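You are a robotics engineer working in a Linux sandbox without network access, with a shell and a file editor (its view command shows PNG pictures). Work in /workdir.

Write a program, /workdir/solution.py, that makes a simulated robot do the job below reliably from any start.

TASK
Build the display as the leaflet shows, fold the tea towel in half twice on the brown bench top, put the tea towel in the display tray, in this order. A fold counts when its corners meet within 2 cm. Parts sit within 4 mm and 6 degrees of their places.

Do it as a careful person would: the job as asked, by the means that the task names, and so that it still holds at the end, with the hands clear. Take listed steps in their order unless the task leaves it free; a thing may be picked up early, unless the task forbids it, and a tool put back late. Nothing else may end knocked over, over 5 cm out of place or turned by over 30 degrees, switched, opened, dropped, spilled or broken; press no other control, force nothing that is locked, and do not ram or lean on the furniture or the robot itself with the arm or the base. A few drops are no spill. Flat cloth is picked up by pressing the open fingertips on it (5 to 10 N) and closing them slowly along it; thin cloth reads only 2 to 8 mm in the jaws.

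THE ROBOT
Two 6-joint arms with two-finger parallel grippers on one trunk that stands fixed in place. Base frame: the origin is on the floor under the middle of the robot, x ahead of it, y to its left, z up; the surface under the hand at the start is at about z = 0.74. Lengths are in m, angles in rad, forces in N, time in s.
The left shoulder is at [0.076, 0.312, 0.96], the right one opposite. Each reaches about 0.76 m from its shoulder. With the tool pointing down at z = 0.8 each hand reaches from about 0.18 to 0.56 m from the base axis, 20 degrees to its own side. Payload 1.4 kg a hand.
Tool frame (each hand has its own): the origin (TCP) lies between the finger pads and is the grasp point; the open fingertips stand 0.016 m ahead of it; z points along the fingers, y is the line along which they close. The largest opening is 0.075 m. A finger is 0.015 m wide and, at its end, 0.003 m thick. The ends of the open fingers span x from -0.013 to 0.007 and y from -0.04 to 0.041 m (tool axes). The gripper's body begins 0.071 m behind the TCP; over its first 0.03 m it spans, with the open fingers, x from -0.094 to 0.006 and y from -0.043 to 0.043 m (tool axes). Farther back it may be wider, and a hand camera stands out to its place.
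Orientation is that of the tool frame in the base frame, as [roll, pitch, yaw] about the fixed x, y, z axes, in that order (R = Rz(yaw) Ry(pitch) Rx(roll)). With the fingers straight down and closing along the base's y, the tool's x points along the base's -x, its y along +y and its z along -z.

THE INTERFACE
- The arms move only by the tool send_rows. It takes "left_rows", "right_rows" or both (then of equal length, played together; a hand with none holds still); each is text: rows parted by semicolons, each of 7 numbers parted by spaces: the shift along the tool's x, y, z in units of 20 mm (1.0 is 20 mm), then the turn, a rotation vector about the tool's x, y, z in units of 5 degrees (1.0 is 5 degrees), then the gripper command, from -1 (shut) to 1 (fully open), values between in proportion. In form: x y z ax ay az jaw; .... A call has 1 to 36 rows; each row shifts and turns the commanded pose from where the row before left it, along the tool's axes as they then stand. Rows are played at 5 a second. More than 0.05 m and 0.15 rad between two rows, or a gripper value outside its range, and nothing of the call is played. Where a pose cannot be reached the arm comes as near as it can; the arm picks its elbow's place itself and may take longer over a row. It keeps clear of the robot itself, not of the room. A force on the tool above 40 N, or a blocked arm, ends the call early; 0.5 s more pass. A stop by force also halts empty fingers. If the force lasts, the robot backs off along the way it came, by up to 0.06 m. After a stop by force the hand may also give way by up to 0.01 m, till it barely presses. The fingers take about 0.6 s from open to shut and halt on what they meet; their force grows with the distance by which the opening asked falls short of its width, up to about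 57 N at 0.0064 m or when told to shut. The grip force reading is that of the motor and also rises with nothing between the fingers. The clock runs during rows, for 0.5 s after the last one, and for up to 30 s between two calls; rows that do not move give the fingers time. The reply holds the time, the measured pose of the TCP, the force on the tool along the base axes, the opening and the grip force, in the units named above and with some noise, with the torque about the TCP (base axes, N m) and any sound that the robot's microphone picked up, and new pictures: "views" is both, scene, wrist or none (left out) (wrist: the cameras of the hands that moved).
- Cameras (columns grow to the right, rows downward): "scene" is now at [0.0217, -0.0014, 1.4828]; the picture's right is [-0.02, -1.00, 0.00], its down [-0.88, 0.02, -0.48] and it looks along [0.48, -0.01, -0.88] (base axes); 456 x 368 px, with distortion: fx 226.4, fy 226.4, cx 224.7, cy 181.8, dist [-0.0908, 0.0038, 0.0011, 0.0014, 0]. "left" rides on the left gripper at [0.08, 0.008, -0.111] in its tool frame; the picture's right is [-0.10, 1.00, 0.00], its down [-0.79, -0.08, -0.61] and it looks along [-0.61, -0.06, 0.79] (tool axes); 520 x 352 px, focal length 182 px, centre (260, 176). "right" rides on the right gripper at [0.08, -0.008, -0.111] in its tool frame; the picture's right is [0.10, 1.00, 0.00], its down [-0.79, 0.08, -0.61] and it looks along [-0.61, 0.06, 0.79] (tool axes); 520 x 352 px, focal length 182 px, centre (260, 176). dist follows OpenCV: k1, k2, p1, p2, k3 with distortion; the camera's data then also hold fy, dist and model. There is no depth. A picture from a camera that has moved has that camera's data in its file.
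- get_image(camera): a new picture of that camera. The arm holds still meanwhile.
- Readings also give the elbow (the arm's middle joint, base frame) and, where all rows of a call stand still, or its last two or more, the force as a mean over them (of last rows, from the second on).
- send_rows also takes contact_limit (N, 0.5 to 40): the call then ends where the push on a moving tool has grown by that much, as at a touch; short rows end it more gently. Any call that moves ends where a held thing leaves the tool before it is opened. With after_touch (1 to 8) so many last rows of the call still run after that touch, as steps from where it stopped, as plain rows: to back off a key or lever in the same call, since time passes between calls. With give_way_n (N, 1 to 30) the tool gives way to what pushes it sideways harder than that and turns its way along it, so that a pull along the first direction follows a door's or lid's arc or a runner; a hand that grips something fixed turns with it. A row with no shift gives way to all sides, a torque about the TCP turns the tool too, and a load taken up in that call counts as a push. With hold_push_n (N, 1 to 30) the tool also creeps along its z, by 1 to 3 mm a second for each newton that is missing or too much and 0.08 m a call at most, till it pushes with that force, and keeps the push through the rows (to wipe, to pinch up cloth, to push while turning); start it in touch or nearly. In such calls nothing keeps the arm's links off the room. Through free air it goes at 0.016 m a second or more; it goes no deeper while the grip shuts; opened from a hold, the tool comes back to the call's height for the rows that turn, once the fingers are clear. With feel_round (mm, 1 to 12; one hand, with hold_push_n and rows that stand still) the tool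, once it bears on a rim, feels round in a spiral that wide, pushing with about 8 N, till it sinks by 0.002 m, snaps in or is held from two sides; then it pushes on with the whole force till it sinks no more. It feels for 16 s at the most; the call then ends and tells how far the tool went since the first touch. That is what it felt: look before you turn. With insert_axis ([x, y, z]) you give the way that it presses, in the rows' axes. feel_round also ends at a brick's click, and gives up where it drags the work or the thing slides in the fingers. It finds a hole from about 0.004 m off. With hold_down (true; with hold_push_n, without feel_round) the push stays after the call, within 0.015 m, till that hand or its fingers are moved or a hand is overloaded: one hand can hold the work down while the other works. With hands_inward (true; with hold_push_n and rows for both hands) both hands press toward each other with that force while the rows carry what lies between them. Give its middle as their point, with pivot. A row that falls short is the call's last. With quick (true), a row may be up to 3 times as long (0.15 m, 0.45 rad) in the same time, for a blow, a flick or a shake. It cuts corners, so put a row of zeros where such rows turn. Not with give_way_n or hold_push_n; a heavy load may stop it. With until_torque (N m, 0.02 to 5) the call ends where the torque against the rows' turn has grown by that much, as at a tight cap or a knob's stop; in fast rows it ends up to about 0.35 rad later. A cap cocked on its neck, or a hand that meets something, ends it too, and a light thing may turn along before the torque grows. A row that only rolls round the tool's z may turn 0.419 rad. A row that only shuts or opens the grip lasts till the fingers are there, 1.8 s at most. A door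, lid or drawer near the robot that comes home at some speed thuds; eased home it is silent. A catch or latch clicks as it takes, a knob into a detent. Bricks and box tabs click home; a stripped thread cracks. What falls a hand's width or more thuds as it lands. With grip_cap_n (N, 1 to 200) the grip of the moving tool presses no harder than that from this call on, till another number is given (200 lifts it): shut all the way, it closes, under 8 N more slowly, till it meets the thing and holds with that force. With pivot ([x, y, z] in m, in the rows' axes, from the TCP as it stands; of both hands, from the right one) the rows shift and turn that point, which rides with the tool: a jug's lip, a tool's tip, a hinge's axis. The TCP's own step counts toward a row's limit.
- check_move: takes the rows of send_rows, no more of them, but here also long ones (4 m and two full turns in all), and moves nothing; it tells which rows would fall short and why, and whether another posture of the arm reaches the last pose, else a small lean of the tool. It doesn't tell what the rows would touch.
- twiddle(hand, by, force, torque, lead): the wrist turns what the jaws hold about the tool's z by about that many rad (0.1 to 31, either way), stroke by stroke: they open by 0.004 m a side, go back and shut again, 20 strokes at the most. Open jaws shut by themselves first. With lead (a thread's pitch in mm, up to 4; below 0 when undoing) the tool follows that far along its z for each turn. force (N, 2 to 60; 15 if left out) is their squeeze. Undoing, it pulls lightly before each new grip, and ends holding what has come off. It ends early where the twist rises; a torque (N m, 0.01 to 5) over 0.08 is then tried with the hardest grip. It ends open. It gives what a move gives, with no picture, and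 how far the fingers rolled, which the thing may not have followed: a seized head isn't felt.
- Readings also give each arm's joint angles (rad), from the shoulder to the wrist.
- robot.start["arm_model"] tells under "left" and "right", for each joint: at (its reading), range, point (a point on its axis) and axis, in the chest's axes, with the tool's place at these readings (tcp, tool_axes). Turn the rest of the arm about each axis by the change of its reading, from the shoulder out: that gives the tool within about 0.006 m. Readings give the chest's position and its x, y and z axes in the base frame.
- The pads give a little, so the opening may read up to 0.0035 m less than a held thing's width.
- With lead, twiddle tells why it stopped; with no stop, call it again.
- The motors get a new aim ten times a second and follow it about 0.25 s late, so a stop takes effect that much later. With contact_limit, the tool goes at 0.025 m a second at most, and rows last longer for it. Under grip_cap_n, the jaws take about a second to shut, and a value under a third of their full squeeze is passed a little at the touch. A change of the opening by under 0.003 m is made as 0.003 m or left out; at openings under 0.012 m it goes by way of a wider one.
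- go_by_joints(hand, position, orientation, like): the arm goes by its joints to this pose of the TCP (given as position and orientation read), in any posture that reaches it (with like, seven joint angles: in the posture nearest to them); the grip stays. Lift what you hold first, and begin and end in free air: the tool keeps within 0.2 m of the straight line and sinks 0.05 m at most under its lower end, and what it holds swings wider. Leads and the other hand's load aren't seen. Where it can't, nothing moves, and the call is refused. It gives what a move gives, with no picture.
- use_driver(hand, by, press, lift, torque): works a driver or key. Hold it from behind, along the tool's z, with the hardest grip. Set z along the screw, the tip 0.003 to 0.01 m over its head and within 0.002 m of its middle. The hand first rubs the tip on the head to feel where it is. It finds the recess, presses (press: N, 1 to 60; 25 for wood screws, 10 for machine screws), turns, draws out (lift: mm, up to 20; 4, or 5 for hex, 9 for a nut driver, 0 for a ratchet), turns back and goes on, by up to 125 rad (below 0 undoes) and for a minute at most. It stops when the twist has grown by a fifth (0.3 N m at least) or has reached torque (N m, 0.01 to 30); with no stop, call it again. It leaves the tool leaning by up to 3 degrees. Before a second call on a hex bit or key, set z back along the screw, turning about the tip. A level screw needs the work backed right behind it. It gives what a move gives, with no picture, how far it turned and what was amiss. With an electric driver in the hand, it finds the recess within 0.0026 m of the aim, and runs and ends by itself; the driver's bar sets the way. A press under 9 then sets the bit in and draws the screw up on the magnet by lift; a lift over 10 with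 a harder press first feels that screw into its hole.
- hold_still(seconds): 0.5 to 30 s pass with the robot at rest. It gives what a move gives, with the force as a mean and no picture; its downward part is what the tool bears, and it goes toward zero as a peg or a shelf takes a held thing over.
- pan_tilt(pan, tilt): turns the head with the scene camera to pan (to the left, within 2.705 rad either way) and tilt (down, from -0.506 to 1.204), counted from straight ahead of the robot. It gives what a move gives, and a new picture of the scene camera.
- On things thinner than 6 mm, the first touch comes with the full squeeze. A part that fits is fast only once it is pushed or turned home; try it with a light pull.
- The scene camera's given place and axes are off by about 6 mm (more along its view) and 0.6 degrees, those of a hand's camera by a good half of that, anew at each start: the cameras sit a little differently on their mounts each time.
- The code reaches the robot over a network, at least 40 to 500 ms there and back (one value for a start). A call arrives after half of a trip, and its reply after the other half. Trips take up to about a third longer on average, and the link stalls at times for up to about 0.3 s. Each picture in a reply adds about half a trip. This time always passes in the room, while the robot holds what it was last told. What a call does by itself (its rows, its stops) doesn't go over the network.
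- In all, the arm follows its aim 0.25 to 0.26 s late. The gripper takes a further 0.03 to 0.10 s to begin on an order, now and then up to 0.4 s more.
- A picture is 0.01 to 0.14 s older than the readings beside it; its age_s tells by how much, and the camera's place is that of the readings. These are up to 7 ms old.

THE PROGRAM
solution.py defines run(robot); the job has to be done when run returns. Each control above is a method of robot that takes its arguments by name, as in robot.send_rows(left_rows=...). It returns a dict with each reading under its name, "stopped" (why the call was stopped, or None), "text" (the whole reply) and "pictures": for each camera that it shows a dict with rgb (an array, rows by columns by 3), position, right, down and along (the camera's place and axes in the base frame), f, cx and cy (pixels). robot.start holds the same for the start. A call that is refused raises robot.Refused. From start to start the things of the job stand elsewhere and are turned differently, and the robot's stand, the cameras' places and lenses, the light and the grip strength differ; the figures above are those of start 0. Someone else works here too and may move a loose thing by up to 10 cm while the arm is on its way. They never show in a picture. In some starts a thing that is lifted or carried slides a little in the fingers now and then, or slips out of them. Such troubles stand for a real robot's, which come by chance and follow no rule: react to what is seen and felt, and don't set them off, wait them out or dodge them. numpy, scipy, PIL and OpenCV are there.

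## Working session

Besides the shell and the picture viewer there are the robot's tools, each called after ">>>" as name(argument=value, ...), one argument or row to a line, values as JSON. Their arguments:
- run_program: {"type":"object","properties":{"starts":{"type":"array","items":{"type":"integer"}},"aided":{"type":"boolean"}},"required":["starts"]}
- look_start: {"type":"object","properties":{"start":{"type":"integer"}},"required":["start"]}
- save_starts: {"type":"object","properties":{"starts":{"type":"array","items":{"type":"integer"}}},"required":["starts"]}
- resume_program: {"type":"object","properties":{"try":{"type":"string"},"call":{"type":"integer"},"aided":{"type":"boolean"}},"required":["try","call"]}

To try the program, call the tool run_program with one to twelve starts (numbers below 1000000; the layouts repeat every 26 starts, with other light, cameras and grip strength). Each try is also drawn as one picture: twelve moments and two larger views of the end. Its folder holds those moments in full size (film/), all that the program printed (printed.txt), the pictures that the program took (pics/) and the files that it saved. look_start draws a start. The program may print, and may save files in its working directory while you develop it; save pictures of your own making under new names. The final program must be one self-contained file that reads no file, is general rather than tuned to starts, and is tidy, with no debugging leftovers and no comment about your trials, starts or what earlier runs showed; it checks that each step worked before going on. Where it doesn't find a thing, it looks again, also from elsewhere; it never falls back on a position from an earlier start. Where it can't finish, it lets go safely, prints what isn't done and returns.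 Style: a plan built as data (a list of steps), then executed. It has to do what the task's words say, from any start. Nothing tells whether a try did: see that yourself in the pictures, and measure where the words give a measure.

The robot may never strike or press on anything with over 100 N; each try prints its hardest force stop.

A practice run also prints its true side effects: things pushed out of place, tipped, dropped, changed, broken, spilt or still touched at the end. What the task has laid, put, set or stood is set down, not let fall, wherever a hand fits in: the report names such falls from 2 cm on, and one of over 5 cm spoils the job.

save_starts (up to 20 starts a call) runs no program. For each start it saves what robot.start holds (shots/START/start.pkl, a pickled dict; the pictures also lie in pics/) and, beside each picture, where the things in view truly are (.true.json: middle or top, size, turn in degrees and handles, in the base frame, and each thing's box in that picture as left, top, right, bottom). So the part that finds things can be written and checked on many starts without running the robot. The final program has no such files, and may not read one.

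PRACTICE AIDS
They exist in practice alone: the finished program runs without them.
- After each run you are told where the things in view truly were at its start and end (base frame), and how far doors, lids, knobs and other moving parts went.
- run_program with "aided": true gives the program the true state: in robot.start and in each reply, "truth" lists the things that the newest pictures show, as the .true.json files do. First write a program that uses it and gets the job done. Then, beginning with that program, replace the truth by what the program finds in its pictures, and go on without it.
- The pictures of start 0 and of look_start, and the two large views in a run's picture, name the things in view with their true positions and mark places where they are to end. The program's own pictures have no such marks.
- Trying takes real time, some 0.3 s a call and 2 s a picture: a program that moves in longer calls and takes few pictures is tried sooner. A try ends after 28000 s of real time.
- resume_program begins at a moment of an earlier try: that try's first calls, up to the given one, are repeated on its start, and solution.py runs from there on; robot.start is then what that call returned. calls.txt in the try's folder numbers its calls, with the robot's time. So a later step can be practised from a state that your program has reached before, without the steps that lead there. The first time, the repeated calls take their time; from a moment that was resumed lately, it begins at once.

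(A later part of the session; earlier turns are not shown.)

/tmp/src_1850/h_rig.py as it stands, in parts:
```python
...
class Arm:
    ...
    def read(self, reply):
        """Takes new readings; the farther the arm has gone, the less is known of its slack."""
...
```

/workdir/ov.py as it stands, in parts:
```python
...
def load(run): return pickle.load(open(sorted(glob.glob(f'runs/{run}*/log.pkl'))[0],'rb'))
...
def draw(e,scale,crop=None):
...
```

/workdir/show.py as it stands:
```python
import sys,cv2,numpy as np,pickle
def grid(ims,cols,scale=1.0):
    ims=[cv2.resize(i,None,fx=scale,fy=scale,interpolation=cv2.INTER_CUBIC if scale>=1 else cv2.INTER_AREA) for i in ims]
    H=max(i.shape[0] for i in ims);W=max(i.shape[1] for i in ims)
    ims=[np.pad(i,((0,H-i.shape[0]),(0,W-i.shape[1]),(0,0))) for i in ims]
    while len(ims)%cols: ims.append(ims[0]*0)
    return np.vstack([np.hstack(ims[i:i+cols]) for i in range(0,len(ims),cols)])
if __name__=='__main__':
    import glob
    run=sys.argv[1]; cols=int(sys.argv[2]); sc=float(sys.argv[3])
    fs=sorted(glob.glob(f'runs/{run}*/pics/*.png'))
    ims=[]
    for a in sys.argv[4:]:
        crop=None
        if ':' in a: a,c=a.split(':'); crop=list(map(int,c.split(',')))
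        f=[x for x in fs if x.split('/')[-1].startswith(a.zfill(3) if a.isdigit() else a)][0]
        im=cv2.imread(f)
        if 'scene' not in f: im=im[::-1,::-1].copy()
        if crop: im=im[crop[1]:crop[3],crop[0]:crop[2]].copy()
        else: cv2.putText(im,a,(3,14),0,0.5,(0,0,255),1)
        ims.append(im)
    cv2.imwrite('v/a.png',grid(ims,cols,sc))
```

```bash
cd /workdir; cat src/k_survey.py src/l_grasps.py src/m_hands.py
```

```text
CALIBRATION_VIEWS = [(0.3, 0, 0.6), (0.27, 0.9, 0.35), (0.27, 0, -0.15), (0.27, -0.9, 0.35), (0.24, 0, 0.2)]
BLOCK_PLACES = (0.05, -0.06, -0.015)


class Missing(Trouble):
    """A thing is not seen where it was believed to be."""


class Surveyor(Mover):
    """Looks for things and keeps track of them."""

    def look(self, camera, things):
        """Takes a picture and returns those of the things that it confirms."""
        view = self.world.picture(camera)
        return [thing for thing in things if self.world.see(view, thing)]

    def calibrate_cameras(self):
        self.rig.set_jaws({side: OPENING for side in SIDE})
        for side in SIDE:
            self.park(side)
            for turn in (0.3, -0.6, 0.9, None):
                if self.world.sight_fingertips(side):
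                    break
                if turn is None:
                    raise Trouble(f"the {side} fingertips cannot be made out")
                self.go(side, self.arm[side].tool @ pose(R=rx(turn * 0.5) @ ry(0.1)))

    def fill_block(self, view):
        """Tells the block's ends apart by the hoop, and puts the hoop and the posts in their holes."""
        world, block = self.world, self.world.block
        scores = [rate(view, HOOP, block.T @ pose([s * BLOCK_PLACES[0], 0, 0.004]), np.zeros((1, 6)), [], 1.2)[0]
                  for s in (1, -1)]
        if scores[1] > scores[0]:
            block.reset(None, block.T @ pose(R=rz(np.pi)), STANDING)
        for thing, x in zip([world.hoop, *world.posts], BLOCK_PLACES):
            thing.put(block, block.T @ pose([x, 0, 0.004]), SEATED, SEATED)

    def find_missing(self, view):
        world = self.world
        if world.towel is None and not world.find_towel(view):
            return
        middle = world.towel.middle
        if not world.leaflet.known:
            behind = lattice((0.28, 0.46), (-0.08, 0.08), (0.133, 0.133), (3, 3, 1)) + middle
            world.find(view, world.leaflet, middle, 1.0, seeds=behind)
        for thing in (world.tray, world.block, world.sign, world.label):
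            if not thing.known and world.find(view, thing, middle, 0.72) and thing is world.block:
                self.fill_block(view)
        if world.tray.known:
            world.orient_tray(view)

    def missing(self):
        return [thing.name for thing in self.world.things[1:] if not thing.known] + ["towel"] * (self.world.towel is None)

    def survey(self):
        """Finds everything with the head, or else with the hands' cameras."""
        world = self.world
        for pan in (0.0, 0.3, -0.3):
            self.find_missing(world.turn_head(pan, 1.1))
            if not self.missing():
                break
        if pan:
            world.turn_head(0.0, 1.1)
        for side in SIDE:
            for y in (0.45, 0.25) if self.missing() else ():
                for T in self.viewpoints(side, np.array([0.45, -SIDE[side] * y, BENCH_Z]), [(0.42, 0, 0.3)]):
                    self.go(side, T)
                    self.find_missing(world.picture(side))
        if self.missing():
            raise Trouble("not found: " + ", ".join(self.missing()))

    def calibrate_arm(self, side):
        """Looks at the things on one side from several postures, which shows the joints' offsets."""
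        world = self.world
        things = [world.tray] if side == "right" else [world.block, world.sign, world.label, world.hoop, *world.posts]
        target = np.mean([thing.middle for thing in things[:4]], 0)
        good = 0
        for T in self.viewpoints(side, target, CALIBRATION_VIEWS):
            self.go(side, T)
            view = world.picture(side)
            seen = [thing for thing in things if world.see(view, thing)]
            good += bool(seen)
            if world.tray in seen:
                world.orient_tray(view)
        if good < 2:
            raise Trouble(f"the {side} camera recognises too little")

    def confirm(self, camera, thing):
        """Makes sure in a new picture that a thing is where it is believed, or finds it close by."""
        world, view = self.world, self.world.picture(camera)
        hosts = [thing]
        while isinstance(hosts[0].parent, Thing):
            hosts.insert(0, hosts[0].parent)
        seen = [world.see(view, host) for host in hosts]
        if seen[0] is False and hosts[0].parent is None and not seen[-1]:
            before = hosts[0].T
            if world.find(view, hosts[0], hosts[0].middle, 0.16):
                if hosts[0] is not world.tray and hosts[0].T[:3, 0] @ before[:3, 0] < 0:
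                    hosts[0].put(None, hosts[0].T @ pose(R=rz(np.pi)), STANDING, STANDING)
                seen = [world.see(view, host) for host in hosts]
        if seen[-1] is False:
            raise Missing(f"the {thing.name} is not where it was")

    def look_closely(self, target, wishes):
        """Takes the nearer hand to where it sees a place well. Returns which hand that is."""
        side = "left" if target[1] > -0.1 or self.held("right") else "right"
        self.make_way(OTHER[side], target)
        for T in islice(self.viewpoints(side, target, wishes), 1):
            self.go(side, T)
        return side

    def locate(self, thing):
        """Makes sure with the head's camera, or else with a hand's, where a thing is."""
        for camera in ("scene", None) if thing.known else ():
            try:
                return self.confirm(camera or self.look_closely(thing.middle, CALIBRATION_VIEWS), thing)
            except Missing:
                continue
        self.search(thing)

    def search(self, thing):
        """Looks for a lost thing round where it was, and then all over the bench."""
        world, last = self.world, np.r_[thing.middle[:2], BENCH_Z]
        places = lattice((world.front + 0.15, world.front + 0.42), (-0.48, 0.48), (BENCH_Z, BENCH_Z), (2, 4, 1))
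        for place in [last, *sorted(places, key=lambda place: np.linalg.norm(place - last))]:
            thing.lose()
            camera = self.look_closely(place, [(0.33, heading, 0.25) for heading in (0, 0.6, -0.6)])
            if world.find(world.picture(camera), thing, place, 0.3, any_way=True):
                if self.look(self.look_closely(thing.middle, CALIBRATION_VIEWS[1:]), [thing]):
                    return
        thing.lose()
        raise Trouble(f"the {thing.name} is not to be found")


PAD = 0.011
X_AXIS, Y_AXIS = np.eye(3)[:2]


class Grasp:
    """A way to hold a shape: the tool's pose in the shape's frame, the width held, and how awkward it is."""

    def __init__(self, T, width, cost=0.0):
        self.T, self.width, self.cost = T, width, cost
        self.aim, self.opening = T, min(OPENING, width + 0.026)

    def askew(self, angle):
        """This grasp begun at an angle, for a thing that turns into it as the fingers shut."""
        grasp = Grasp(self.T, self.width, self.cost + 1.5 + abs(angle))
        grasp.aim, grasp.opening = pose(R=rz(angle)) @ self.T, 0.06
        return grasp


def fan(point, closing, approach, tilts, width, cost):
    """Grasps with the pads at a point and the camera to either side, tilted (degrees) about the closing line."""
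    out = []
    for y in (closing, -closing):
        for tilt in np.radians(tilts):
            z = rot(-y * tilt) @ approach
            T = pose(point - z * PAD, np.column_stack([np.cross(y, z), y, z]))
            out.append(Grasp(T, width, cost + 0.3 * (tilt - 0.05) ** 2))
    return out


def board_grasps(thickness, height, aside):
    """Across a board's faces from above, and across its height for when it lies flat."""
    out = [g for x in (0, -aside, aside)
           for g in fan((x, 0, height - 0.016), Y_AXIS, -UP, range(-45, 76, 15), thickness, 0.5 * bool(x))]
    return out + [g for x in (-aside, aside) for s in (-1, 1)
                  for g in fan((x, s * (thickness / 2 - 0.008), height / 2), UP, s * Y_AXIS, range(-30, 46, 15), height, 1.0)]


def all_grasps():
    label = board_grasps(0.012, 0.046, 0.022) + fan((0, 0, 0.03), X_AXIS, -UP, range(-30, 76, 15), 0.07, 2.0)
    post = [g for a in np.arange(12) * np.pi / 12 for z, tilts in ((0.097, (0, 30, 50, 70, 90, -90)), (0.06, (-55,)))
            for g in fan((0, 0, z), rz(a) @ X_AXIS, -UP, tilts, 2 * DOWEL, 0.0)]
    hoop = fan((0, 0, 0.057), X_AXIS, -UP, range(-90, 91, 15), 0.062, 0.4)
    for a in np.radians(np.arange(-90, 91, 22.5)):
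        hoop += fan(UP * 0.057 + ry(a) @ UP * 0.016, Y_AXIS, -ry(a) @ UP, (-20, 0, 20), 0.008, 0.15 * a * a)
    hoop += [g.askew(angle) for g in hoop if g.cost < 0.3 for angle in (-0.6, -0.35, 0.35, 0.6)]
    grasps = {LABEL: label, SIGN: board_grasps(0.02, 0.05, 0.035), POST: post, HOOP: hoop}
    return {shape: sorted((g for g in some if clearance(placed(PALM, g.T), placed(shape.solids, pose())) > 0.005),
                          key=lambda g: g.cost) for shape, some in grasps.items()}


GRASPS = all_grasps()
TRAY_GRASPS = [g for point, closing, width in
               [((x, y, 0.018), X_AXIS, 0.006) for x in (-0.1145, 0.1145) for y in (-0.08, 0, 0.07)]
               + [((x, -0.159, 0.018), Y_AXIS, 0.006) for x in (-0.05, 0.05)]
               for g in fan(point, closing, -UP, range(-30, 46, 15), width, 0.0)]


GRIPPED = spread(np.array([2.5, 0.4, 2.5]), np.array([1.2, 2.5, 1.2]))
SLIDING = spread(np.array([5, 0.4, 6]), np.array([2, 9, 2]))
LOOSE = 0.012


class Handler(Surveyor):
    """Picks things up, hands them over and sets them down."""

    def holder(self, thing):
        return next((side for side in SIDE if thing in self.held(side)), None)

    def can_hold(self, side, thing, grasp, T, margin=0.007, leaving=False):
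        """Whether a hand can come to a thing at T for this grasp, or else leave it there."""
        G, width = (grasp.T, min(OPENING, grasp.width + LOOSE)) if leaving else (grasp.aim, grasp.opening)
        poses = [drawn_back(T @ G, back) for back in (0, 0.04)]
        if min(self.arm[side].ease(P) for P in poses) < 0.1 * self.care:
            return False
        obstacles = self.obstacles(side, [thing], other_arm=False)
        return all(self.fits(side, P, obstacles, margin, width=width, load=False) for P in poses)

    def can_lift(self, side, T, height):
        return self.arm[side].ease(shifted(T, UP * height)) > 0.03

    def grip(self, side, thing, grasp):
        """Shuts the fingers on a thing, which from then on rides with the hand."""
        arm = self.arm[side]
        self.rig.set_jaws({side: 0.0}, rows=2 + int((grasp.opening - grasp.width) / 0.008))
        if not -0.005 < arm.width - grasp.width < 0.004:
            self.let_go(side, grasp.opening)
            raise Trouble(f"the {side} hand missed the {thing.name}")
        G = grasp.T @ inv(thing.T @ grasp.aim) @ arm.tool
        R = G[:3, :3]
        axis = np.cross(R[:, 1], grasp.T[:3, 1])
        G = pose(G[:3, 3] - grasp.T[:3, 1] * ((G[:3, 3] - grasp.T[:3, 3]) @ grasp.T[:3, 1]), rot(axis) @ R)
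        T, pads = arm.tool @ inv(G), apply(arm.tool, UP * PAD)
        thing.put(arm.hand, T, *(doubt_about(pads, arm.tool[:3, :3], doubt, T) for doubt in (GRIPPED, SLIDING)))
        arm.holding = arm.width

    def open_hand(self, side, opening=OPENING, rows=1):
        for _ in range(3):
            if abs(self.arm[side].width - opening) < 0.004 or self.rig.set_jaws({side: opening}, rows, 4 - rows // 2):
                return

    def let_go(self, side, opening, back=0.05):
        """Opens the fingers and draws the hand away from where it held."""
        arm = self.arm[side]
        self.open_hand(side, opening, 4)
        self.rig.move(side, drawn_back(arm.tool, back), 0.012, free=arm.aim_known)

    def come_to(self, side, thing, grasp):
        """Brings the open fingers round a thing, watching it on the way."""
        arm = self.arm[side]
        self.open_hand(side, grasp.opening)
        for _ in range(3):
            before = thing.T
            self.go(side, self.stand_off(side, before @ grasp.aim, 0.07))
            self.confirm(side, thing)
            if gap(before, thing.T)[0] < 0.015:
                break
        if not self.fits(side, thing.T @ grasp.aim, self.obstacles(side, [thing], False), 0, 0, width=grasp.opening):
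            raise Trouble(f"the {thing.name} is not to be had this way")
        self.rig.move(side, drawn_back(thing.T @ grasp.aim, 0.035), 0.012)
        self.confirm(side, thing)
        self.rig.settle({side: drawn_back(thing.T @ grasp.aim, 0.035)}, 0.0015 if grasp.opening < OPENING else 0.0007)
        self.rig.move(side, thing.T @ grasp.aim, 0.008)
        self.rig.settle({side: thing.T @ grasp.aim}, 0.0015, 2)

    def stand_off(self, side, T, farthest):
        """The pose drawn back along the fingers, as far as there is room."""
        obstacles = self.obstacles(side)
        poses = [drawn_back(T, back) for back in np.arange(farthest, 0.04, -0.01)]
        return next((P for P in poses if self.fits(side, P, obstacles, 0.006)), drawn_back(T, 0.04))

    def pick(self, side, thing, grasp):
        arm, height = self.arm[side], 0.04
        self.make_way(OTHER[side], thing.middle)
        self.come_to(side, thing, grasp)
        self.grip(side, thing, grasp)
        self.rig.move(side, shifted(arm.tool, UP * height), 0.006)
        self.check_hold(side, thing)

    def check_width(self, side, thing):
        if self.arm[side].width < max(self.arm[side].holding - 0.004, 0.002):
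            raise Trouble(f"the {thing.name} has slipped in the fingers")

    def check_hold(self, side, thing):
        """Makes sure that a thing is still in the fingers, and sees how it sits there."""
        self.check_width(side, thing)
        self.look(side, [thing])

    def carry_to(self, side, thing, T):
        self.go(side, T @ inv(thing.local))
        self.check_hold(side, thing)

    def set_down(self, side, thing, T):
        arm = self.arm[side]
        self.make_way(OTHER[side], T[:3, 3])
        self.carry_to(side, thing, shifted(T, UP * 0.03))
        self.rig.move(side, shifted(T, UP * 0.008) @ inv(thing.local), 0.008)
        self.rig.settle({side: shifted(T, UP * 0.008) @ inv(thing.local)}, 0.0015, 2)
        self.rig.move(side, shifted(T, -UP * 0.006) @ inv(thing.local), 0.003, free=False)
        T, opening = shifted(T, (thing.T - T)[:3, 3] * (1, 1, 0)), min(OPENING, arm.width + 0.026)
        thing.put(None, T, *(doubt_about(T[:3, 3], np.eye(3), doubt, T) for doubt in (UNEVEN, STANDING + UNEVEN)))
        self.let_go(side, opening)
        self.look(side, [thing])

    def hands_clear(self, given, taken, margin):
        """Whether the right hand can come to, and the left one leave, a thing that both hold in these ways."""
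        stages = ((0, given.width, 0, taken.opening), (0, given.opening, 0, taken.width),
                  (0, given.width, 0.035, taken.opening), (0.035, given.opening, 0, taken.width))
        return all(clearance(hand_solids("left", drawn_back(given.T, a), wa),
                             hand_solids("right", drawn_back(taken.T, b), wb), margin) >= margin for a, wa, b, wb in stages)

    def meeting(self, thing, given, taken):
        """A pose in the air at which a thing can pass from the left hand to the right one, or None."""
        grasps, rated = {"left": given, "right": taken}, []
        for k, R in enumerate(Rotation.random(600, 0).as_matrix()):
            T = pose(np.array([0.34 + 0.04 * (k % 3), 0, 0.88 + 0.04 * (k % 2)]) - R @ thing.shape.middle, R)
            if all(self.arm[side].ease(T @ g.T) > 0.15 * self.care for side, g in grasps.items()):
                rated.append((sum(self.arm[side].comfort(T @ g.T) for side, g in grasps.items()) + 0.1 * R[2, 2], T))
        for _, T in sorted(rated, key=lambda entry: -entry[0])[:6]:
            if all(self.can_hold(side, thing, g, T, 0.025) for side, g in grasps.items()):
                left, right = (self.arm[s].solids(self.arm[s].solve(T @ g.T), g.opening) for s, g in grasps.items())
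                if min(clearance(left[-4:], right), clearance(left, right[-4:])) > 0.012 + 0.013 * self.care:
                    return T
        return None

    def hand_over(self, thing, taken, T):
        """Passes a thing from the left hand to the right one."""
        left = self.arm["left"]
        self.make_way("right", T[:3, 3])
        self.carry_to("left", thing, T)
        opening = min(OPENING, left.width + 0.026)
        self.come_to("right", thing, taken)
        self.grip("right", thing, taken)
        self.let_go("left", opening, 0.06)
        self.check_hold("right", thing)
```

```bash
cd /workdir; for d in runs/04[4-9]_* runs/05[0-3]_*; do l=$(grep -h "F1 W" $d/printed.txt 2>/dev/null | head -1 | sed 's/.*14:[0-9]* *//' | cut -c1-150); w=$(echo "$l" | sed 's/.*F1 W\([0-9]*\).*/\1/'); if [ -n "$l" ] && [ "$w" -gt 15 ] 2>/dev/null; then echo "$d $l"; fi; done; cat t97.py; cat t99.py; cat lib.py | head -40
```

```text
runs/044_start109  [66 left lead 4] a -19 -8 w 2.9 2.9  115 F1 W38 7,-2 38,4 t22 0.52
runs/044_start112  a -15 -6 [82 left] w 2.2 2.1  95 F1 W32 8,1 32,2 t20 0.5
runs/044_start123  a -10 5 w 2.7 2.7  110 F1 W36 -9,-9 35,-6 t23 0.51
runs/044_start131  a -10 2 w 2.4 2.2  110 F1 W33 -10,-22 23,-23 t21 0.53
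runs/045_start161  a -18 -4 w 2.2 2.2  121 F1 W34 4,0 34,3 t20 0.51
runs/045_start168  a -14 3 w 2.9 2.2  131 F1 W35 2,0 35,4 t20 0.51
runs/045_start183  a -9 4 w 2.2 2.2  118 F1 W32 6,3 31,6 t20 0.5
runs/045_start186  a -9 2 w 2.3 2.7  144 F1 W33 7,3 33,6 t21 0.5
runs/045_start196  a -9 5 w 2.3 2.3  120 F1 W33 5,2 33,6 t20 0.49
runs/046_start183  a -11 6 w 2.9 2.9  113 F1 W37 2,0 36,2 t25 0.51
runs/046_start202  a -6 -2 w 2.8 2.8  98 F1 W30 2,-19 25,-18 t20 0.53
runs/048_start158  front 0.246 a -15 3 w 2.7 2.4  128 F1 W25 1,14 -21,12 t41 0.52
runs/048_start161  front 0.243 a -15 -0 w 2.6 2.2  115 F1 W21 0,5 -20,-6 t26 0.5
runs/048_start202  front 0.243 a -15 -9 w 2.4 2.2  103 F1 W26 3,12 -23,12 t20 0.53
runs/049_start161  a -14 -2 s2,-2/2,-2 s6,-6/6,-5 s8,-11/8,-8 w 4.4 5.6 L0.6 s95  144 F1 W23 -1,4 -22,-6 t22 0.52
runs/049_start207  a 12 -22 s2,-2/4,-2 s5,-5/6,-5 s8,-8/10,-8 w 2.3 2.3 L0.6 s125  129 F1 W128 -103,-75 3,-75 t19 0.61
runs/050_start186  a -15 -8 s2,-2/3,-2 s7,-5/6,-4 s9,-8/8,-7 w 2.4 5.0 L0.6 s125  120 F1 W39 0,-5 39,0 t24 0.51
runs/050_start189  a -15 -8 s2,-2/4,-2 s5,-4/6,-5 s8,-7/8,-8 w 2.2 4.2 L0.3 s125  120 F1 W21 -18,-8 -5,-8 t20 0.54
runs/052_start272 a -22 -5 s2,-2/2,-2 s6,-4/4,-5 s9,-6/8,-8 w 2.4 2.4 L0.6 s125  481 F1 W48 -2,22 -48,9 t39 0.52
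runs/052_start308 a -15 -8 s3,-2/2,-2 s6,-5/6,-5 s8,-8/8,-8 w 2.3 2.0 L0.3 s95  482 F1 W23 2,12 -20,9 t35 0.52
runs/053_start161 a -17 -1 w 5.9 2.6 L0.3 s125 < -3,24 -40,19  > < -1,21 -37,15  >  144 F1 W41 -1,20 -37,15 t46 0.53
runs/053_start202 a -15 -8 w 2.4 3.6 L0.3 s125 < 6,7 -16,7  > < 5,6 -16,7  >  127 F1 W19 5,6 -17,7 t29 0.52
from ov import *
# offsets at each watched tag of a fold, in the goal frame (x toward the robot)
for d in sorted(glob.glob('runs/%s_start*'%sys.argv[1])):
    try: L=pickle.load(open(d+'/log.pkl','rb'))
    except: continue
    out=[];fold=int(sys.argv[2]);last=None
    for e in L:
        nt=[x for x in e['notes'] if not isinstance(x,str) and x[0]==fold]
        t=[t for t in e['truth'] or [] if t['name']=='tea towel']
        if not t or not nt or e['cam']!='left': continue
        tag,G=nt[0][1],nt[0][3]
        if str(tag) not in sys.argv[3].split(','): continue
        C=apply(inv(G),np.array(t[0]['own_corners']))*1000
        f=lambda a,b:'%d,%d'%tuple((C[a]-C[b])[:2])
        out.append('%s: %s %s'%(tag,f(0,3),f(1,2))+(' '+f(3,2) if fold else '')+' x%d z%d'%(C[:,0].mean(),C[:,2].mean()))
    if out: print(d[-3:],' | '.join(out))
from ov import *
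import re
# t99.py RUN starts cam: F2 pinch: first strip, last strip, shut, hanging, open
os.environ['RAW']='1';ims=[];cam=sys.argv[3];fold=int(sys.argv[4]) if len(sys.argv)>4 else 1
for s in sys.argv[2].split(','):
    L=load(sys.argv[1]+'_start'+s);tag=lambda e:[x[1] for x in e['notes'] if not isinstance(x,str) and x[0]==fold]
    T={str(tag(e)[0]):e for e in L if e['cam']==cam and tag(e)}
    c=[e for e in L if e['cam']==cam and e['n']<T['shut']['n']][-4:]
    row=[draw(e,1.25,(170,145,362,285)) for e in (c[0],c[-1],T['shut'])]+[draw(T[k],0.8,(110,100,410,319)) for k in ('2','open')]
    cv2.putText(row[0],s,(3,30),0,0.6,(0,0,255),2);ims+=row
cv2.imwrite('v/a.png',grid(ims,5,1))
import glob,pickle,json,sys
for _f in sorted(glob.glob('/workdir/src/*.py')): exec(compile(open(_f).read(),_f,'exec'))
from show import grid
np.set_printoptions(precision=3,suppress=True,linewidth=180)
def wire(v,solids,scale=2,flip=True,col=(0,255,0)):
    im=cv2.resize(v.rgb[:,:,::-1].astype(np.uint8),None,fx=scale,fy=scale,interpolation=cv2.INTER_CUBIC)
    for s,T in solids:
        P=apply(inv(v.T)@T,s.skin);P=P[P[:,2]>0.01]
        if len(P)<3: continue
        uv=np.clip((v.pixels(P)+0.5)*scale-0.5,-5000,5000)
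        cv2.polylines(im,[cv2.convexHull(np.rint(uv).astype(np.int32))],True,col,1)
    return im[::-1,::-1].copy() if flip else im
def load_state(run,n):
    names={k:v for k,v in globals().items() if isinstance(v,(type,Shape))};names['spy']=None
    class U(pickle.Unpickler):
        def persistent_load(s,k): return names[k]
    return U(open(glob.glob(f'/workdir/runs/{run}*/state_{n}.pkl')[0],'rb')).load()
def who(job,side,q,ignore=()):
    arm=job.arm[side];o=job.arm[OTHER[side]];mine=arm.solids(q,arm.width);held=[s for t in job.held(side) for s in placed(t.shape.solids,arm.tool_at(q)@t.local)]
    groups={t.name:t.solids for t in job.world.things if t not in job.held(side) and t not in ignore};groups.update(bench=BENCH,beam=BEAM,other=o.solids(o.q,o.width))
    out={k:round(clearance(mine[:-1]+held,g),4) for k,g in groups.items()};out['self']=round(clearance(mine[:-3]+held,mine[-1:]),4)
    return {k:float(v) for k,v in out.items() if v<0.03}
```

```bash
cd /workdir; cat ov.py; python3 - <<'E'
import pickle,glob
for r in ['048_start158','048_start161','048_start202','049_start161','050_start189','052_start272','052_start308','053_start161','053_start202']:
    L=pickle.load(open('runs/%s/log.pkl'%r,'rb'))
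    print(r,[(e['n'],e['cam'][0],[x[1] for x in e['notes'] if not isinstance(x,str)]) for e in L if any(not isinstance(x,str) and x[0]==0 for x in e['notes'])])
E
```

```text
"""ov.py RUN cols scale n[:x0,y0,x1,y1]...  (n = call number, or a-b range); no n: list notes. RAW=1: no overlay"""
from lib import *
import os
SH={'leaflet':LEAFLET,'tray':TRAY,'post block':BLOCK,'sign':SIGN,'label':LABEL,'hoop':HOOP,'first post':POST,'second post':POST}
class Cam: pass
def load(run): return pickle.load(open(sorted(glob.glob(f'runs/{run}*/log.pkl'))[0],'rb'))
def view_of(e):
    c=Cam();c.T=e['T'];return View(dict(rgb=e['rgb'],f=e['f'][0],fy=e['f'][1],cx=e['centre'][0]+.5,cy=e['centre'][1]+.5,dist=e['dist']),c)
def draw(e,scale,crop=None):
    v=view_of(e);im=cv2.resize(e['rgb'][:,:,::-1],None,fx=scale,fy=scale,interpolation=cv2.INTER_CUBIC)
    if not os.environ.get('RAW'):
        for name,T in e['things'].items():
            P,_=SH[name].outline(apply(inv(T),v.T[:3,3]));uv=v.project(apply(T,P))
            for p in np.rint((uv[v.shows(uv)]+.5)*scale-.5).astype(int): cv2.circle(im,tuple(map(int,p)),int(scale>1.9),(0,255,0),-1)
        for pts in (e.get('extra') or []):
            uv=v.project(np.atleast_2d(pts))
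            for p in np.rint((uv[v.shows(uv)]+.5)*scale-.5).astype(int): cv2.circle(im,tuple(map(int,p)),1,(0,0,255),-1)
    if e['cam']!='scene': im=im[::-1,::-1]
    if crop: x0,y0,x1,y1=[int(c*scale) for c in crop];im=im[y0:y1,x0:x1]
    im=im.copy();cv2.putText(im,'%d %s'%(e['n'],e['cam']),(3,12),0,0.45,(0,0,255),1);return im
if __name__=='__main__':
    if len(sys.argv)<=3:
        lo,hi=map(int,sys.argv[2].split('-')) if len(sys.argv)>2 else (0,9999)
        for e in load(sys.argv[1]):
            if lo<=e['n']<=hi: print(e['n'],e['cam'][0],'; '.join(str(x if isinstance(x,str) else x[:2]) for x in e['notes']))
        sys.exit()
    ims=[]
    for run in sys.argv[1].split(','):
        L=load(run)
        for a in sys.argv[4:]:
            a,*c=a.split(':');crop=list(map(int,c[0].split(','))) if c else None
            if a.startswith('L'): sel=L[-int(a[1:]):][:1]
            else: lo,hi=(list(map(int,a.split('-')))*2)[:2];sel=[e for e in L if lo<=e['n']<=hi]
            ims+=[draw(e,float(sys.argv[3]),crop) for e in sel]
    cv2.imwrite('v/a.png',grid(ims,int(sys.argv[2]),1))
048_start158 []
048_start161 []
048_start202 []
049_start161 [(125, 'l', ['shut']), (126, 'r', ['shut']), (130, 'l', [2]), (131, 'r', [2]), (134, 'l', [4]), (135, 'r', [4]), (139, 'l', ['open']), (140, 'r', ['open'])]
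050_start189 []
052_start272 []
052_start308 []
053_start161 [(131, 's', ['laid']), (139, 's', ['laid'])]
053_start202 [(114, 's', ['laid']), (122, 's', ['laid'])]
```

```bash
cd /workdir; cat > t100.py <<'E'
from ov import *
# t100.py runs : F1 pinch strips of left cam + scene after
os.environ['RAW']='1';ims=[]
for r in sys.argv[1].split(','):
    L=load(r);txt=open(glob.glob('runs/%s*/printed.txt'%r)[0]).read()
    import re
    a=int(re.findall(r'14:(\d+)',txt)[0]);b=int(re.findall(r'(\d+) F1 W',txt)[0])
    c=[e for e in L if a<e['n']<=b and e['cam']=='left'];s=[e for e in L if a<e['n']<=b and e['cam']=='scene']
    row=[draw(e,0.8,(60,60,460,330)) for e in (c[0],c[1],c[4] if len(c)>4 else c[-1])]+[draw(s[-1],1.5,(130,150,330,294))]
    cv2.putText(row[0],r,(3,30),0,0.5,(0,0,255),2);ims+=row
cv2.imwrite('v/a.png',grid(ims,4,1))
E
python3 t100.py 053_start161,053_start202,052_start272,052_start308,053_start156,053_start158
```

```text
(no output)
```

View /workdir/v/a.png

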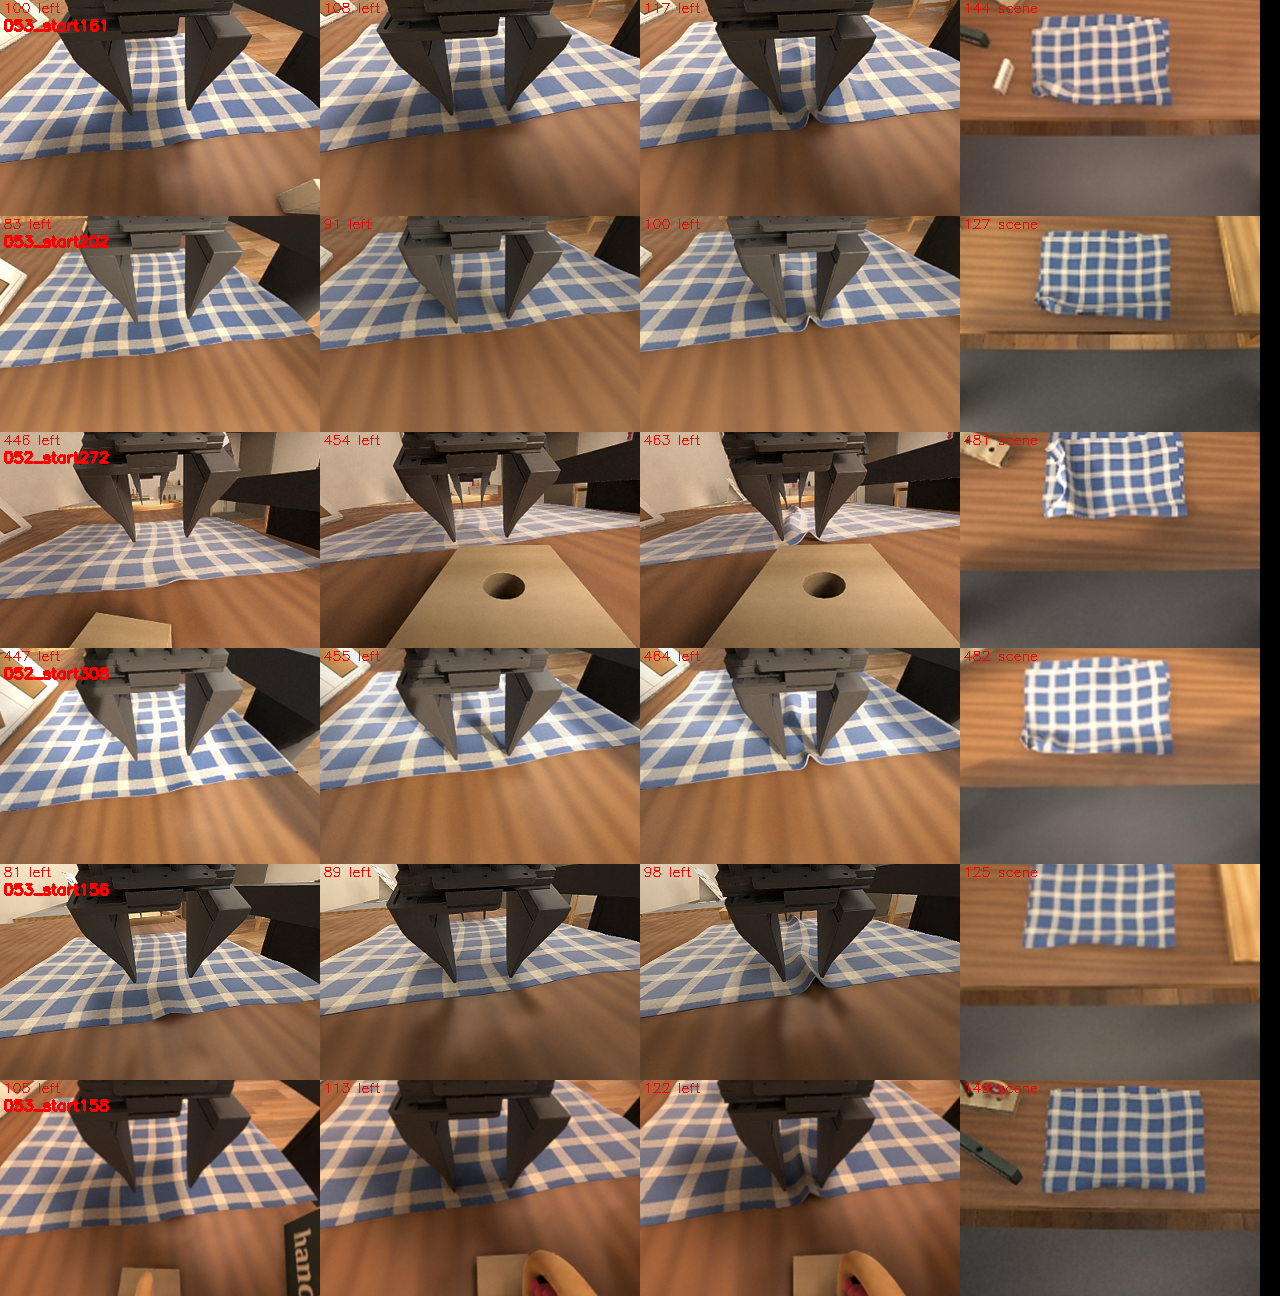

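```bash
cd /workdir; for d in runs/053_*; do echo "${d: -3} $(tr '\n' ' ' < $d/printed.txt | sed 's/<[^>]*>//g; s/calls.*//; s/[0-9][0-9]:[0-9]* //g; s/  */ /g' | cut -c1-420)"; done; cat src/f_shapes.py; cat src/g_match.py | head -120
```

```text
156  a -17 -5 w 2.4 2.4 L0.6 s125 125 F1 W7 4,0 -4,2 t18 0.52 a 4 4 i12 i11 m1 w 6.3 7.7 L0.8 s125 200 F2 W26 -9,-7 -3,8 -4,-24 2,-8 t34 0.27 0321 a -4 -2 w 8.4 6.6 L-0.2 s0 295 S W28 -12,-10 -25,-6 12,-19 -1,-14 t48 0.26 in tray [20. 28.] 
158  a -23 -3 w 2.4 3.1 L0.3 s125 149 F1 W7 2,1 -4,1 t18 0.53 a -1 5 i14 i14 m-3 i14 m1 w 3.7 2.4 L0.8 s125 232 F2 W23 -19,-10 -14,4 2,-13 7,1 t34 0.27 0321 a -13 2 w 3.4 2.4 L-0.2 s0 313 S W30 -24,-18 -16,0 -4,-20 4,-2 t48 0.27 in tray [18. 14.] 
161  a -17 -1 w 5.9 2.6 L0.3 s125 144 F1 W41 -1,20 -37,15 t46 0.53 a 6 11 i26 i25 m1 w 2.2 7.4 L0.8 s125 220 F2 W65 -27,3 16,43 -44,-46 -1,-6 t49 0.28 0321 a -2 -3 w 3.3 0.0 L-0.2 s0Trouble when trying to lay the towel in the tray: the fingers have not caught the towel a 0 -3 w 2.2 4.8 L-0.2 s0 330 S W55 5,27 8,48 -1,-25 2,-5 t57 0.27 in tray [28. 26.] 
166  a -16 -7 w 2.2 2.2 L0.3 s125 123 F1 W6 5,-1 -1,0 t16 0.53 a 8 3 i13 i13 m1 w 2.2 3.1 L0.8 s125 199 F2 W11 -8,-1 -2,4 -4,-4 2,1 t35 0.27 0321 a 1 -2 w 3.1 3.4 L-0.3 s0 280 S W14 5,-7 -4,-2 10,-1 1,4 t40 0.25 in tray [27. 23.] 
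168  a -19 -2 w 2.9 2.9 L0.3 s125 139 F1 W5 5,1 2,1 t16 0.53 a 0 7 m0 w 2.9 3.2 L0.8 s125 215 F2 W20 -14,-8 -13,-8 -2,-3 -1,-3 t33 0.27 0321 a 0 -9 w 2.2 3.2 L-0.5 s0 297 S W28 -13,-10 -9,-7 -7,-16 -3,-12 t36 0.27 in tray [24. 25.] 
175  a -16 -4 w 2.2 3.8 L0.6 s125 125 F1 W8 0,-1 -5,-2 t19 0.52 a 2 5 i16 i16 m-2 w 1.9 2.6 L0.8 s125 203 F2 W23 -16,9 -7,11 -3,-6 6,-4 t38 0.28 0321 a -13 7 w 7.8 0.2 L-0.2 s0Trouble when trying to lay the towel in the tray: the fingers have not caught the towel a -1 5 w 3.2 1.8 L-0.3 s0 316 S W21 7,11 -4,15 16,-4 5,-1 t51 0.25 in tray [36. 30.] 
183  a -15 -3 w 1.9 2.2 L0.6 s125 125 F1 W5 -1,-2 2,0 t28 0.52 a 7 6 i12 i12 m1 w 2.9 4.2 L0.8 s125 202 F2 W17 -9,2 4,6 -11,-9 2,-5 t33 0.27 0321 a -2 -2 w 2.6 5.4 L-0.2 s0 283 S W18 1,-3 -6,-1 -2,-15 -9,-12 t35 0.25 in tray [23. 14.] 
186  a -15 -6 w 2.3 2.6 L0.6 s125 141 F1 W6 4,-3 -2,-2 t17 0.53 a 3 5 i12 i12 m-2 w 0.0 7.4 L0.8 s125Trouble when trying to fold the towel again: the fingers have not caught the towel a 7 -0 i12 m-1 w 0.0 8.8 L0.8 s125Trouble when trying to fold the towel again: the fingers have not caught the towel a 7 -3 i12 i12 m0 w 0.0 7.4 L0.8 s125Trouble when trying to fold the towel again: the fingers have not caught the towel a 3
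189  a -16 -1 w 2.2 2.2 L0.3 s125 145 F1 W8 3,0 -6,1 t21 0.51 a 9 6 i16 i17 m-1 w 2.0 3.5 L0.8 s125 224 F2 W16 -8,-2 -4,-10 -3,-4 1,-12 t50 0.25 0321 a 2 1 [303 row 1 (left hand): the arm was blocked (arm near the other a] w 3.7 3.1 L-0.2 s0 [318 row 3 (left hand): the arm was blocked (arm near the other a] 326 S W17 -1,0 -10,-12 5,1 -4,-11 t61 0.19 in tray [-155. 43.] 
196  a -22 -3 w 6.3 2.3 L0.3 s125 145 F1 W6 4,0 -3,0 t18 0.52 a 4 6 i13 i13 m-0 w 6.3 6.9 L0.8 s125 222 F2 W15 -11,-3 -1,-1 -6,-9 4,-7 t36 0.27 0321 a 3 -7 w 8.0 7.3 L-0.2 s0 311 S W22 -7,-10 -11,-8 1,-10 -3,-8 t49 0.25 in tray [32. 19.] 
202  a -15 -8 w 2.4 3.6 L0.3 s125 127 F1 W19 5,6 -17,7 t29 0.52 a 16 1 i19 i17 m5 i18 m-3 i17 m2 w 6.8 7.6 L0.8 s125 218 F2 W22 -15,0 -3,10 -10,-18 2,-7 t34 0.27 0321 a -1 3 w 7.2 2.8 L-0.3 s0 299 S W23 -12,1 11,15 -1,-6 22,7 t48 0.27 in tray [30. 29.] 
207  a -15 -1 w 4.0 2.3 L0.6 s125 138 F1 W5 0,1 -2,0 t28 0.51 a 4 4 i13 i13 m-5 i13 m3 i13 m1 w 4.0 5.9 L0.8 s125 228 F2 W14 -9,-5 -6,-6 -2,-5 1,-6 t19 0.27 0321 a -9 1 w 8.3 3.3 L-0.2 s0 324 S W15 0,-6 -7,-6 8,-8 1,-8 t41 0.27 in tray [28. 25.] 


def stroke(a, b, radius=0.0, spacing=0.005):
    """Edge points along a line, as rows of place, tangent and the radius of a rod around it."""
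    length = np.linalg.norm(np.subtract(b, a))
    count = max(2, round((length - 0.004) / spacing))
    t = np.linspace(0.002 / length, 1 - 0.002 / length, 2 * count + 1)[1::2, None]
    return np.c_[a + np.subtract(b, a) * t, np.tile([*unit(np.subtract(b, a)), radius], (count, 1))]


def circle(T, size, radius=0.0, count=16):
    a = np.arange(count) * 2 * np.pi / count
    out = np.c_[np.cos(a), np.sin(a), 0 * a]
    return np.c_[apply(T, out * size), np.cross(UP, out) @ T[:3, :3].T, np.full(count, radius)]


def loop(x, y0, y1, z, spacing=0.005):
    corners = [(-x, y0, z), (x, y0, z), (x, y1, z), (-x, y1, z)]
    return np.vstack([stroke(corners[k - 1], corners[k], 0, spacing) for k in range(4)])


def creases(solid, spacing=0.005):
    return np.vstack([stroke(a, b, 0, spacing) for a, b in solid.edges])


def dowel_edges(z0, z1):
    return np.vstack([stroke((0, 0, z0), (0, 0, z1), s * DOWEL, 0.004) for s in (-1, 1)])


def lattice(x, y, z, counts):
    axes = [np.linspace(low, high, n) for (low, high), n in zip((x, y, z), counts)]
    return np.stack(np.meshgrid(*axes), -1).reshape(-1, 3)


class Shape:
    """A kind of thing in its own frame (origin under its middle): bodies, edges, colour and points that have it,
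    ways to rest, and dark pits, each with a light point beside it."""

    def __init__(self, solids, edges, colour, core, rests=(), pits=np.zeros((0, 2, 3))):
        self.solids, self.edges, self.colour, self.core, self.pits = solids, np.vstack(edges), colour, core, pits
        self.corners = np.vstack([s.corners for s in solids])
        self.middle = (self.corners.min(0) + self.corners.max(0)) / 2
        self.rests = [pose([0, 0, -(self.corners @ R[2]).min()], R) for R in (np.eye(3), *rests)]

    def outline(self, eye):
        """The edge points that the shape itself does not hide from an eye, and their tangents."""
        P, tangents = self.edges[:, :3], self.edges[:, 3:6]
        aside = np.cross(tangents, P - eye)
        P = P + aside * self.edges[:, 6:] / (np.linalg.norm(aside, axis=1, keepdims=True) + 1e-9)
        seen = ~np.any([s.hides(eye, P, -0.0009) for s in self.solids], 0)
        return P[seen], tangents[seen]


BENCH_Z, BENCH_DEPTH = 0.74, 0.78
DOWEL = 0.006
RAIL_Y, RAIL_Z, HOLE_X = 0.150, 0.028, 0.060
RING = pose([0, 0, 0.057], rx(np.pi / 2))
FLAT = (rx(np.pi / 2), rx(-np.pi / 2))
LABEL_BODY, SIGN_BODY, BLOCK_BODY = box(0.07, 0.012, 0, 0.046), box(0.17, 0.02, 0, 0.05), box(0.17, 0.05, 0, 0.022)

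LABEL = Shape([LABEL_BODY], [creases(LABEL_BODY, 0.004)], "cream",
              lattice((-0.03, 0.03), (-0.003, 0.003), (0.004, 0.042), (5, 2, 3)), FLAT)
SIGN = Shape([SIGN_BODY], [creases(SIGN_BODY), circle(pose([0, 0, 0.05]), 0.0064)], "green",
             lattice((-0.08, 0.08), (-0.006, 0.006), (0.004, 0.046), (8, 2, 2)), FLAT)
BLOCK = Shape([BLOCK_BODY], [creases(BLOCK_BODY)], "khaki",
              lattice((-0.08, 0.08), (-0.02, 0.02), (0.004, 0.018), (8, 2, 2)))
POST = Shape([rod((0, 0, 0), (0, 0, 0.11), DOWEL, 12)],
             [dowel_edges(0, 0.11)] + [circle(pose([0, 0, z]), 0.0053, 0, 12) for z in (0, 0.11)], "dark wood",
             lattice((0, 0), (0, 0), (0.005, 0.105), (1, 1, 14)), FLAT[:1])
HOOP = Shape([rod((0, -0.004, 0.057), (0, 0.004, 0.057), 0.03, 16), rod((0, 0, 0), (0, 0, 0.028), DOWEL, 12)],
             [circle(RING, 0.027, s * 0.004, 36) for s in (-1, 1)] + [dowel_edges(0, 0.028), circle(pose(), 0.0053, 0, 12)],
             "pink", circle(RING, 0.015, 0, 12)[:, :3], FLAT)
TRAY = Shape([box(0.235, 0.324, 0, 0.005)] + [
    slabs((x0, x1, y0, y1, 0), (x0, x1, y0, y1, RAIL_Z)) for x0, x1, y0, y1 in (
        (-0.1175, 0.1175, 0.132, 0.162), (-0.1175, 0.1175, -0.162, -0.156),
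        (-0.1175, -0.1115, -0.162, 0.162), (0.1115, 0.1175, -0.162, 0.162))],
    [loop(0.1175, -0.162, 0.162, z, 0.012) for z in (0, RAIL_Z)]
    + [loop(0.1115, -0.156, 0.132, z, 0.016) for z in (0.005, RAIL_Z)]
    + [loop(0.036, RAIL_Y - 0.0066, RAIL_Y + 0.0066, RAIL_Z, 0.004)]
    + [circle(pose([s * HOLE_X, RAIL_Y, RAIL_Z]), 0.0063) for s in (-1, 1)], "pine",
    lattice((-0.1, 0.1), (-0.145, 0.125), (0.015, 0.015), (5, 6, 1)),
    pits=np.array([[(s * x, RAIL_Y, RAIL_Z) for x in pair] for s in (-1, 1) for pair in ((HOLE_X, 0.08), (0.025, 0.09), (0.008, 0.1))]))
LEAFLET = Shape([slabs((-0.21, 0.21, -0.097, 0.097, 0), (-0.21, 0.21, -0.004, 0.004, 0.265))],
                [loop(0.21, -0.097, 0.097, 0, 0.01)]
                + [stroke((x, y, 0), (x, y / 2, 0.135), 0, 0.01) for x in (-0.21, 0.21) for y in (-0.097, 0.097)],
                "cream", lattice((-0.2, 0.2), (-0.08, 0.08), (0.03, 0.03), (10, 3, 1)))
BENCH = [(slabs((0.1, 1.1, -1.0, 1.0, BENCH_Z - 0.1), (0.1, 1.1, -1.0, 1.0, BENCH_Z - 0.004)), pose())]
BEAM = [(slabs((-0.12, 0.158, -0.42, 0.42, 0.815), (-0.12, 0.158, -0.42, 0.42, 0.892)), pose()),
        (rod((-0.03, 0, 0.89), (-0.03, 0, 1.45), 0.05), pose())]


# Stages of a search, each with the picture's blur in pixels and the number of poses tried.
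COARSE = ((2.0, 900), (2.0, 400), (1.2, 400), (1.2, 300), (0.7, 300))
FINE = ((1.2, 1200), (1.2, 400), (0.7, 400), (0.7, 300))


def hidden(eye, P, screens):
    """Which points lie behind any of the screens: placed solids, each with a margin."""
    out = np.zeros(len(P), bool)
    if len(P):
        middle = P.mean(0)
        ray, size = middle - eye, np.linalg.norm(P - middle, axis=1).max()
        for solid, T, grow in screens:
            c = apply(T, solid.middle) - eye
            if np.linalg.norm(c - ray * np.clip(c @ ray / (ray @ ray), 0, 1)) < solid.radius + size + grow:
                back = inv(T)
                out |= solid.hides(apply(back, eye), apply(back, P), grow)
    return out


def in_sight(view, shape, T, screens):
    """The edge points and tangents of a placed shape that the picture should show."""
    eye = view.T[:3, 3]
    P, tangents = shape.outline(apply(inv(T), eye))
    world = apply(T, P)
    keep = view.shows(view.project(world)) & ~hidden(eye, world, screens)
    return P[keep], tangents[keep]


def rate(view, shape, T, steps, screens, blur):
    """How well edges and colour fit the picture after each of these small steps from T."""
    P, tangents = in_sight(view, shape, T, screens)
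    if len(P) < 8:
        return np.zeros(len(steps))
    every = 1 + len(P) // 90
    P, tangents = P[::every], tangents[::every]
    core, pits = (some[~hidden(view.T[:3, 3], apply(T, marks), screens)]
                  for some, marks in ((shape.core, shape.core), (shape.pits, shape.pits[:, 0])))
    C = inv(view.T) @ T
    R = C[:3, :3] @ Rotation.from_rotvec(steps[:, 3:]).as_matrix()
    t = apply(C, steps[:, :3])[:, None]
    uv, normals = view.across(P @ R.transpose(0, 2, 1) + t, tangents @ R.transpose(0, 2, 1))
    along, aside = view.contrast(uv, normals, blur)
    score = (np.tanh(np.maximum(along - aside, 0) * (blur + 0.6) / 25) * view.shows(uv)).mean(1)
    if len(core):
        uv = view.pixels(core @ R.transpose(0, 2, 1) + t)
        score += 0.7 * (sample(view.tint(shape.colour), uv) * view.shows(uv)).mean(1)
    if len(pits):
        uv = np.array([view.pixels(pits[:, k] @ R.transpose(0, 2, 1) + t) for k in (0, 1)])
        dark, light = np.minimum(sample(view.tones(), uv)[..., 2], 0.6)
        score += 0.5 * (np.tanh(np.maximum(light - dark, 0)) * view.shows(uv).all(0)).mean(1)
    return score


def anneal(view, shape, T, doubt, screens, stages=COARSE):
    """Searches round T, as far as the doubt goes, for the pose that fits the picture best."""
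    rng = np.random.default_rng(0)
    mean, cov, weigh = np.zeros(6), doubt, np.linalg.inv(doubt)
    for blur, count in stages:
        steps = rng.standard_normal((count, 6)) @ np.linalg.cholesky(cov).T
        steps[0] = 0
        score = rate(view, shape, T @ step(mean), steps, screens, blur)
        score -= 0.004 * np.einsum("ni,ij,nj->n", steps + mean, weigh, steps + mean)
        best = steps[np.argsort(-score)[:25]]
        mean, cov = mean + best[:3].mean(0), 0.8 * np.cov(best.T) + 0.1 * cov
    return T @ step(mean)


class Match:
    """A shape's edges as found in a picture, starting from a pose near the true one."""

    def __init__(self, view, shape, T, doubt, screens):
        self.T, self.quality, self.count, self.score, self.good = T, 0.0, 0, 0.0, False
        prior, x = np.linalg.inv(doubt), np.zeros(6)
        for reach in (4, 3, 2, 1.5):
            self.points, tangents = in_sight(view, shape, self.T, screens)
            if len(self.points) < 8:
                self.count = 0
                return
            C = inv(view.T) @ self.T
            uv, self.normals = view.across(apply(C, self.points), tangents @ C[:3, :3].T)
            self.uv, trust = self.nearest_edges(view, uv, self.normals, reach)
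            self.count = len(uv)
            worth = min(1.0, 60 / self.count) / 0.6 ** 2
            for _ in range(3):
                r, G = edge_errors(view, inv(view.T) @ self.T, self.points, self.uv, self.normals)
                self.weights = worth * trust / (1 + (r / (0.3 * reach)) ** 2)
                W = self.weights[:, None]
                dx = np.linalg.solve(prior + G.T @ (G * W), (G * W).T @ r - prior @ x)
                self.T, x = self.T @ step(dx), x + dx
        self.quality = np.mean((np.abs(r) < 0.8) * np.minimum(1, 2 * trust))
        self.score = rate(view, shape, self.T, np.zeros((1, 6)), screens, 0.7)[0]
        self.good = self.count >= 15 and self.quality > 0.45 and self.score > 0.6

    @property
    def merit(self):
        return self.score + 0.6 * self.quality

    @staticmethod
    def nearest_edges(view, uv, normals, reach):
        """The likeliest edge along each normal, and how far it can be trusted."""
        offsets = np.arange(-reach - 0.5, reach + 0.6, 0.5)
        line = uv[:, None] + normals[:, None] * offsets[:, None]
        beside = np.c_[normals[:, 1], -normals[:, 0]][:, None] * 0.8
        along, aside = np.mean([view.contrast(line + k * beside, normals[:, None], 0.6) for k in (-1, 0, 1)], 0)
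        inner = along[:, 1:-1]
        peaks = (inner >= along[:, :-2]) & (inner > along[:, 2:]) & (inner > 1.3 * aside[:, 1:-1])
        merit = peaks * np.sqrt(inner) * np.exp(-0.5 * (offsets[1:-1] / reach) ** 2)
        rows, k = np.arange(len(uv)), merit.argmax(1) + 1
        a, b, c = along[rows, k - 1], along[rows, k], along[rows, k + 1]
        shift = offsets[k] + 0.5 * np.clip(0.5 * (a - c) / np.minimum(a - 2 * b + c, -1e-6), -1, 1)
        return uv + normals * shift[:, None], (merit.max(1) > 0) * np.clip((b - 3) / 15, 0, 1)
```

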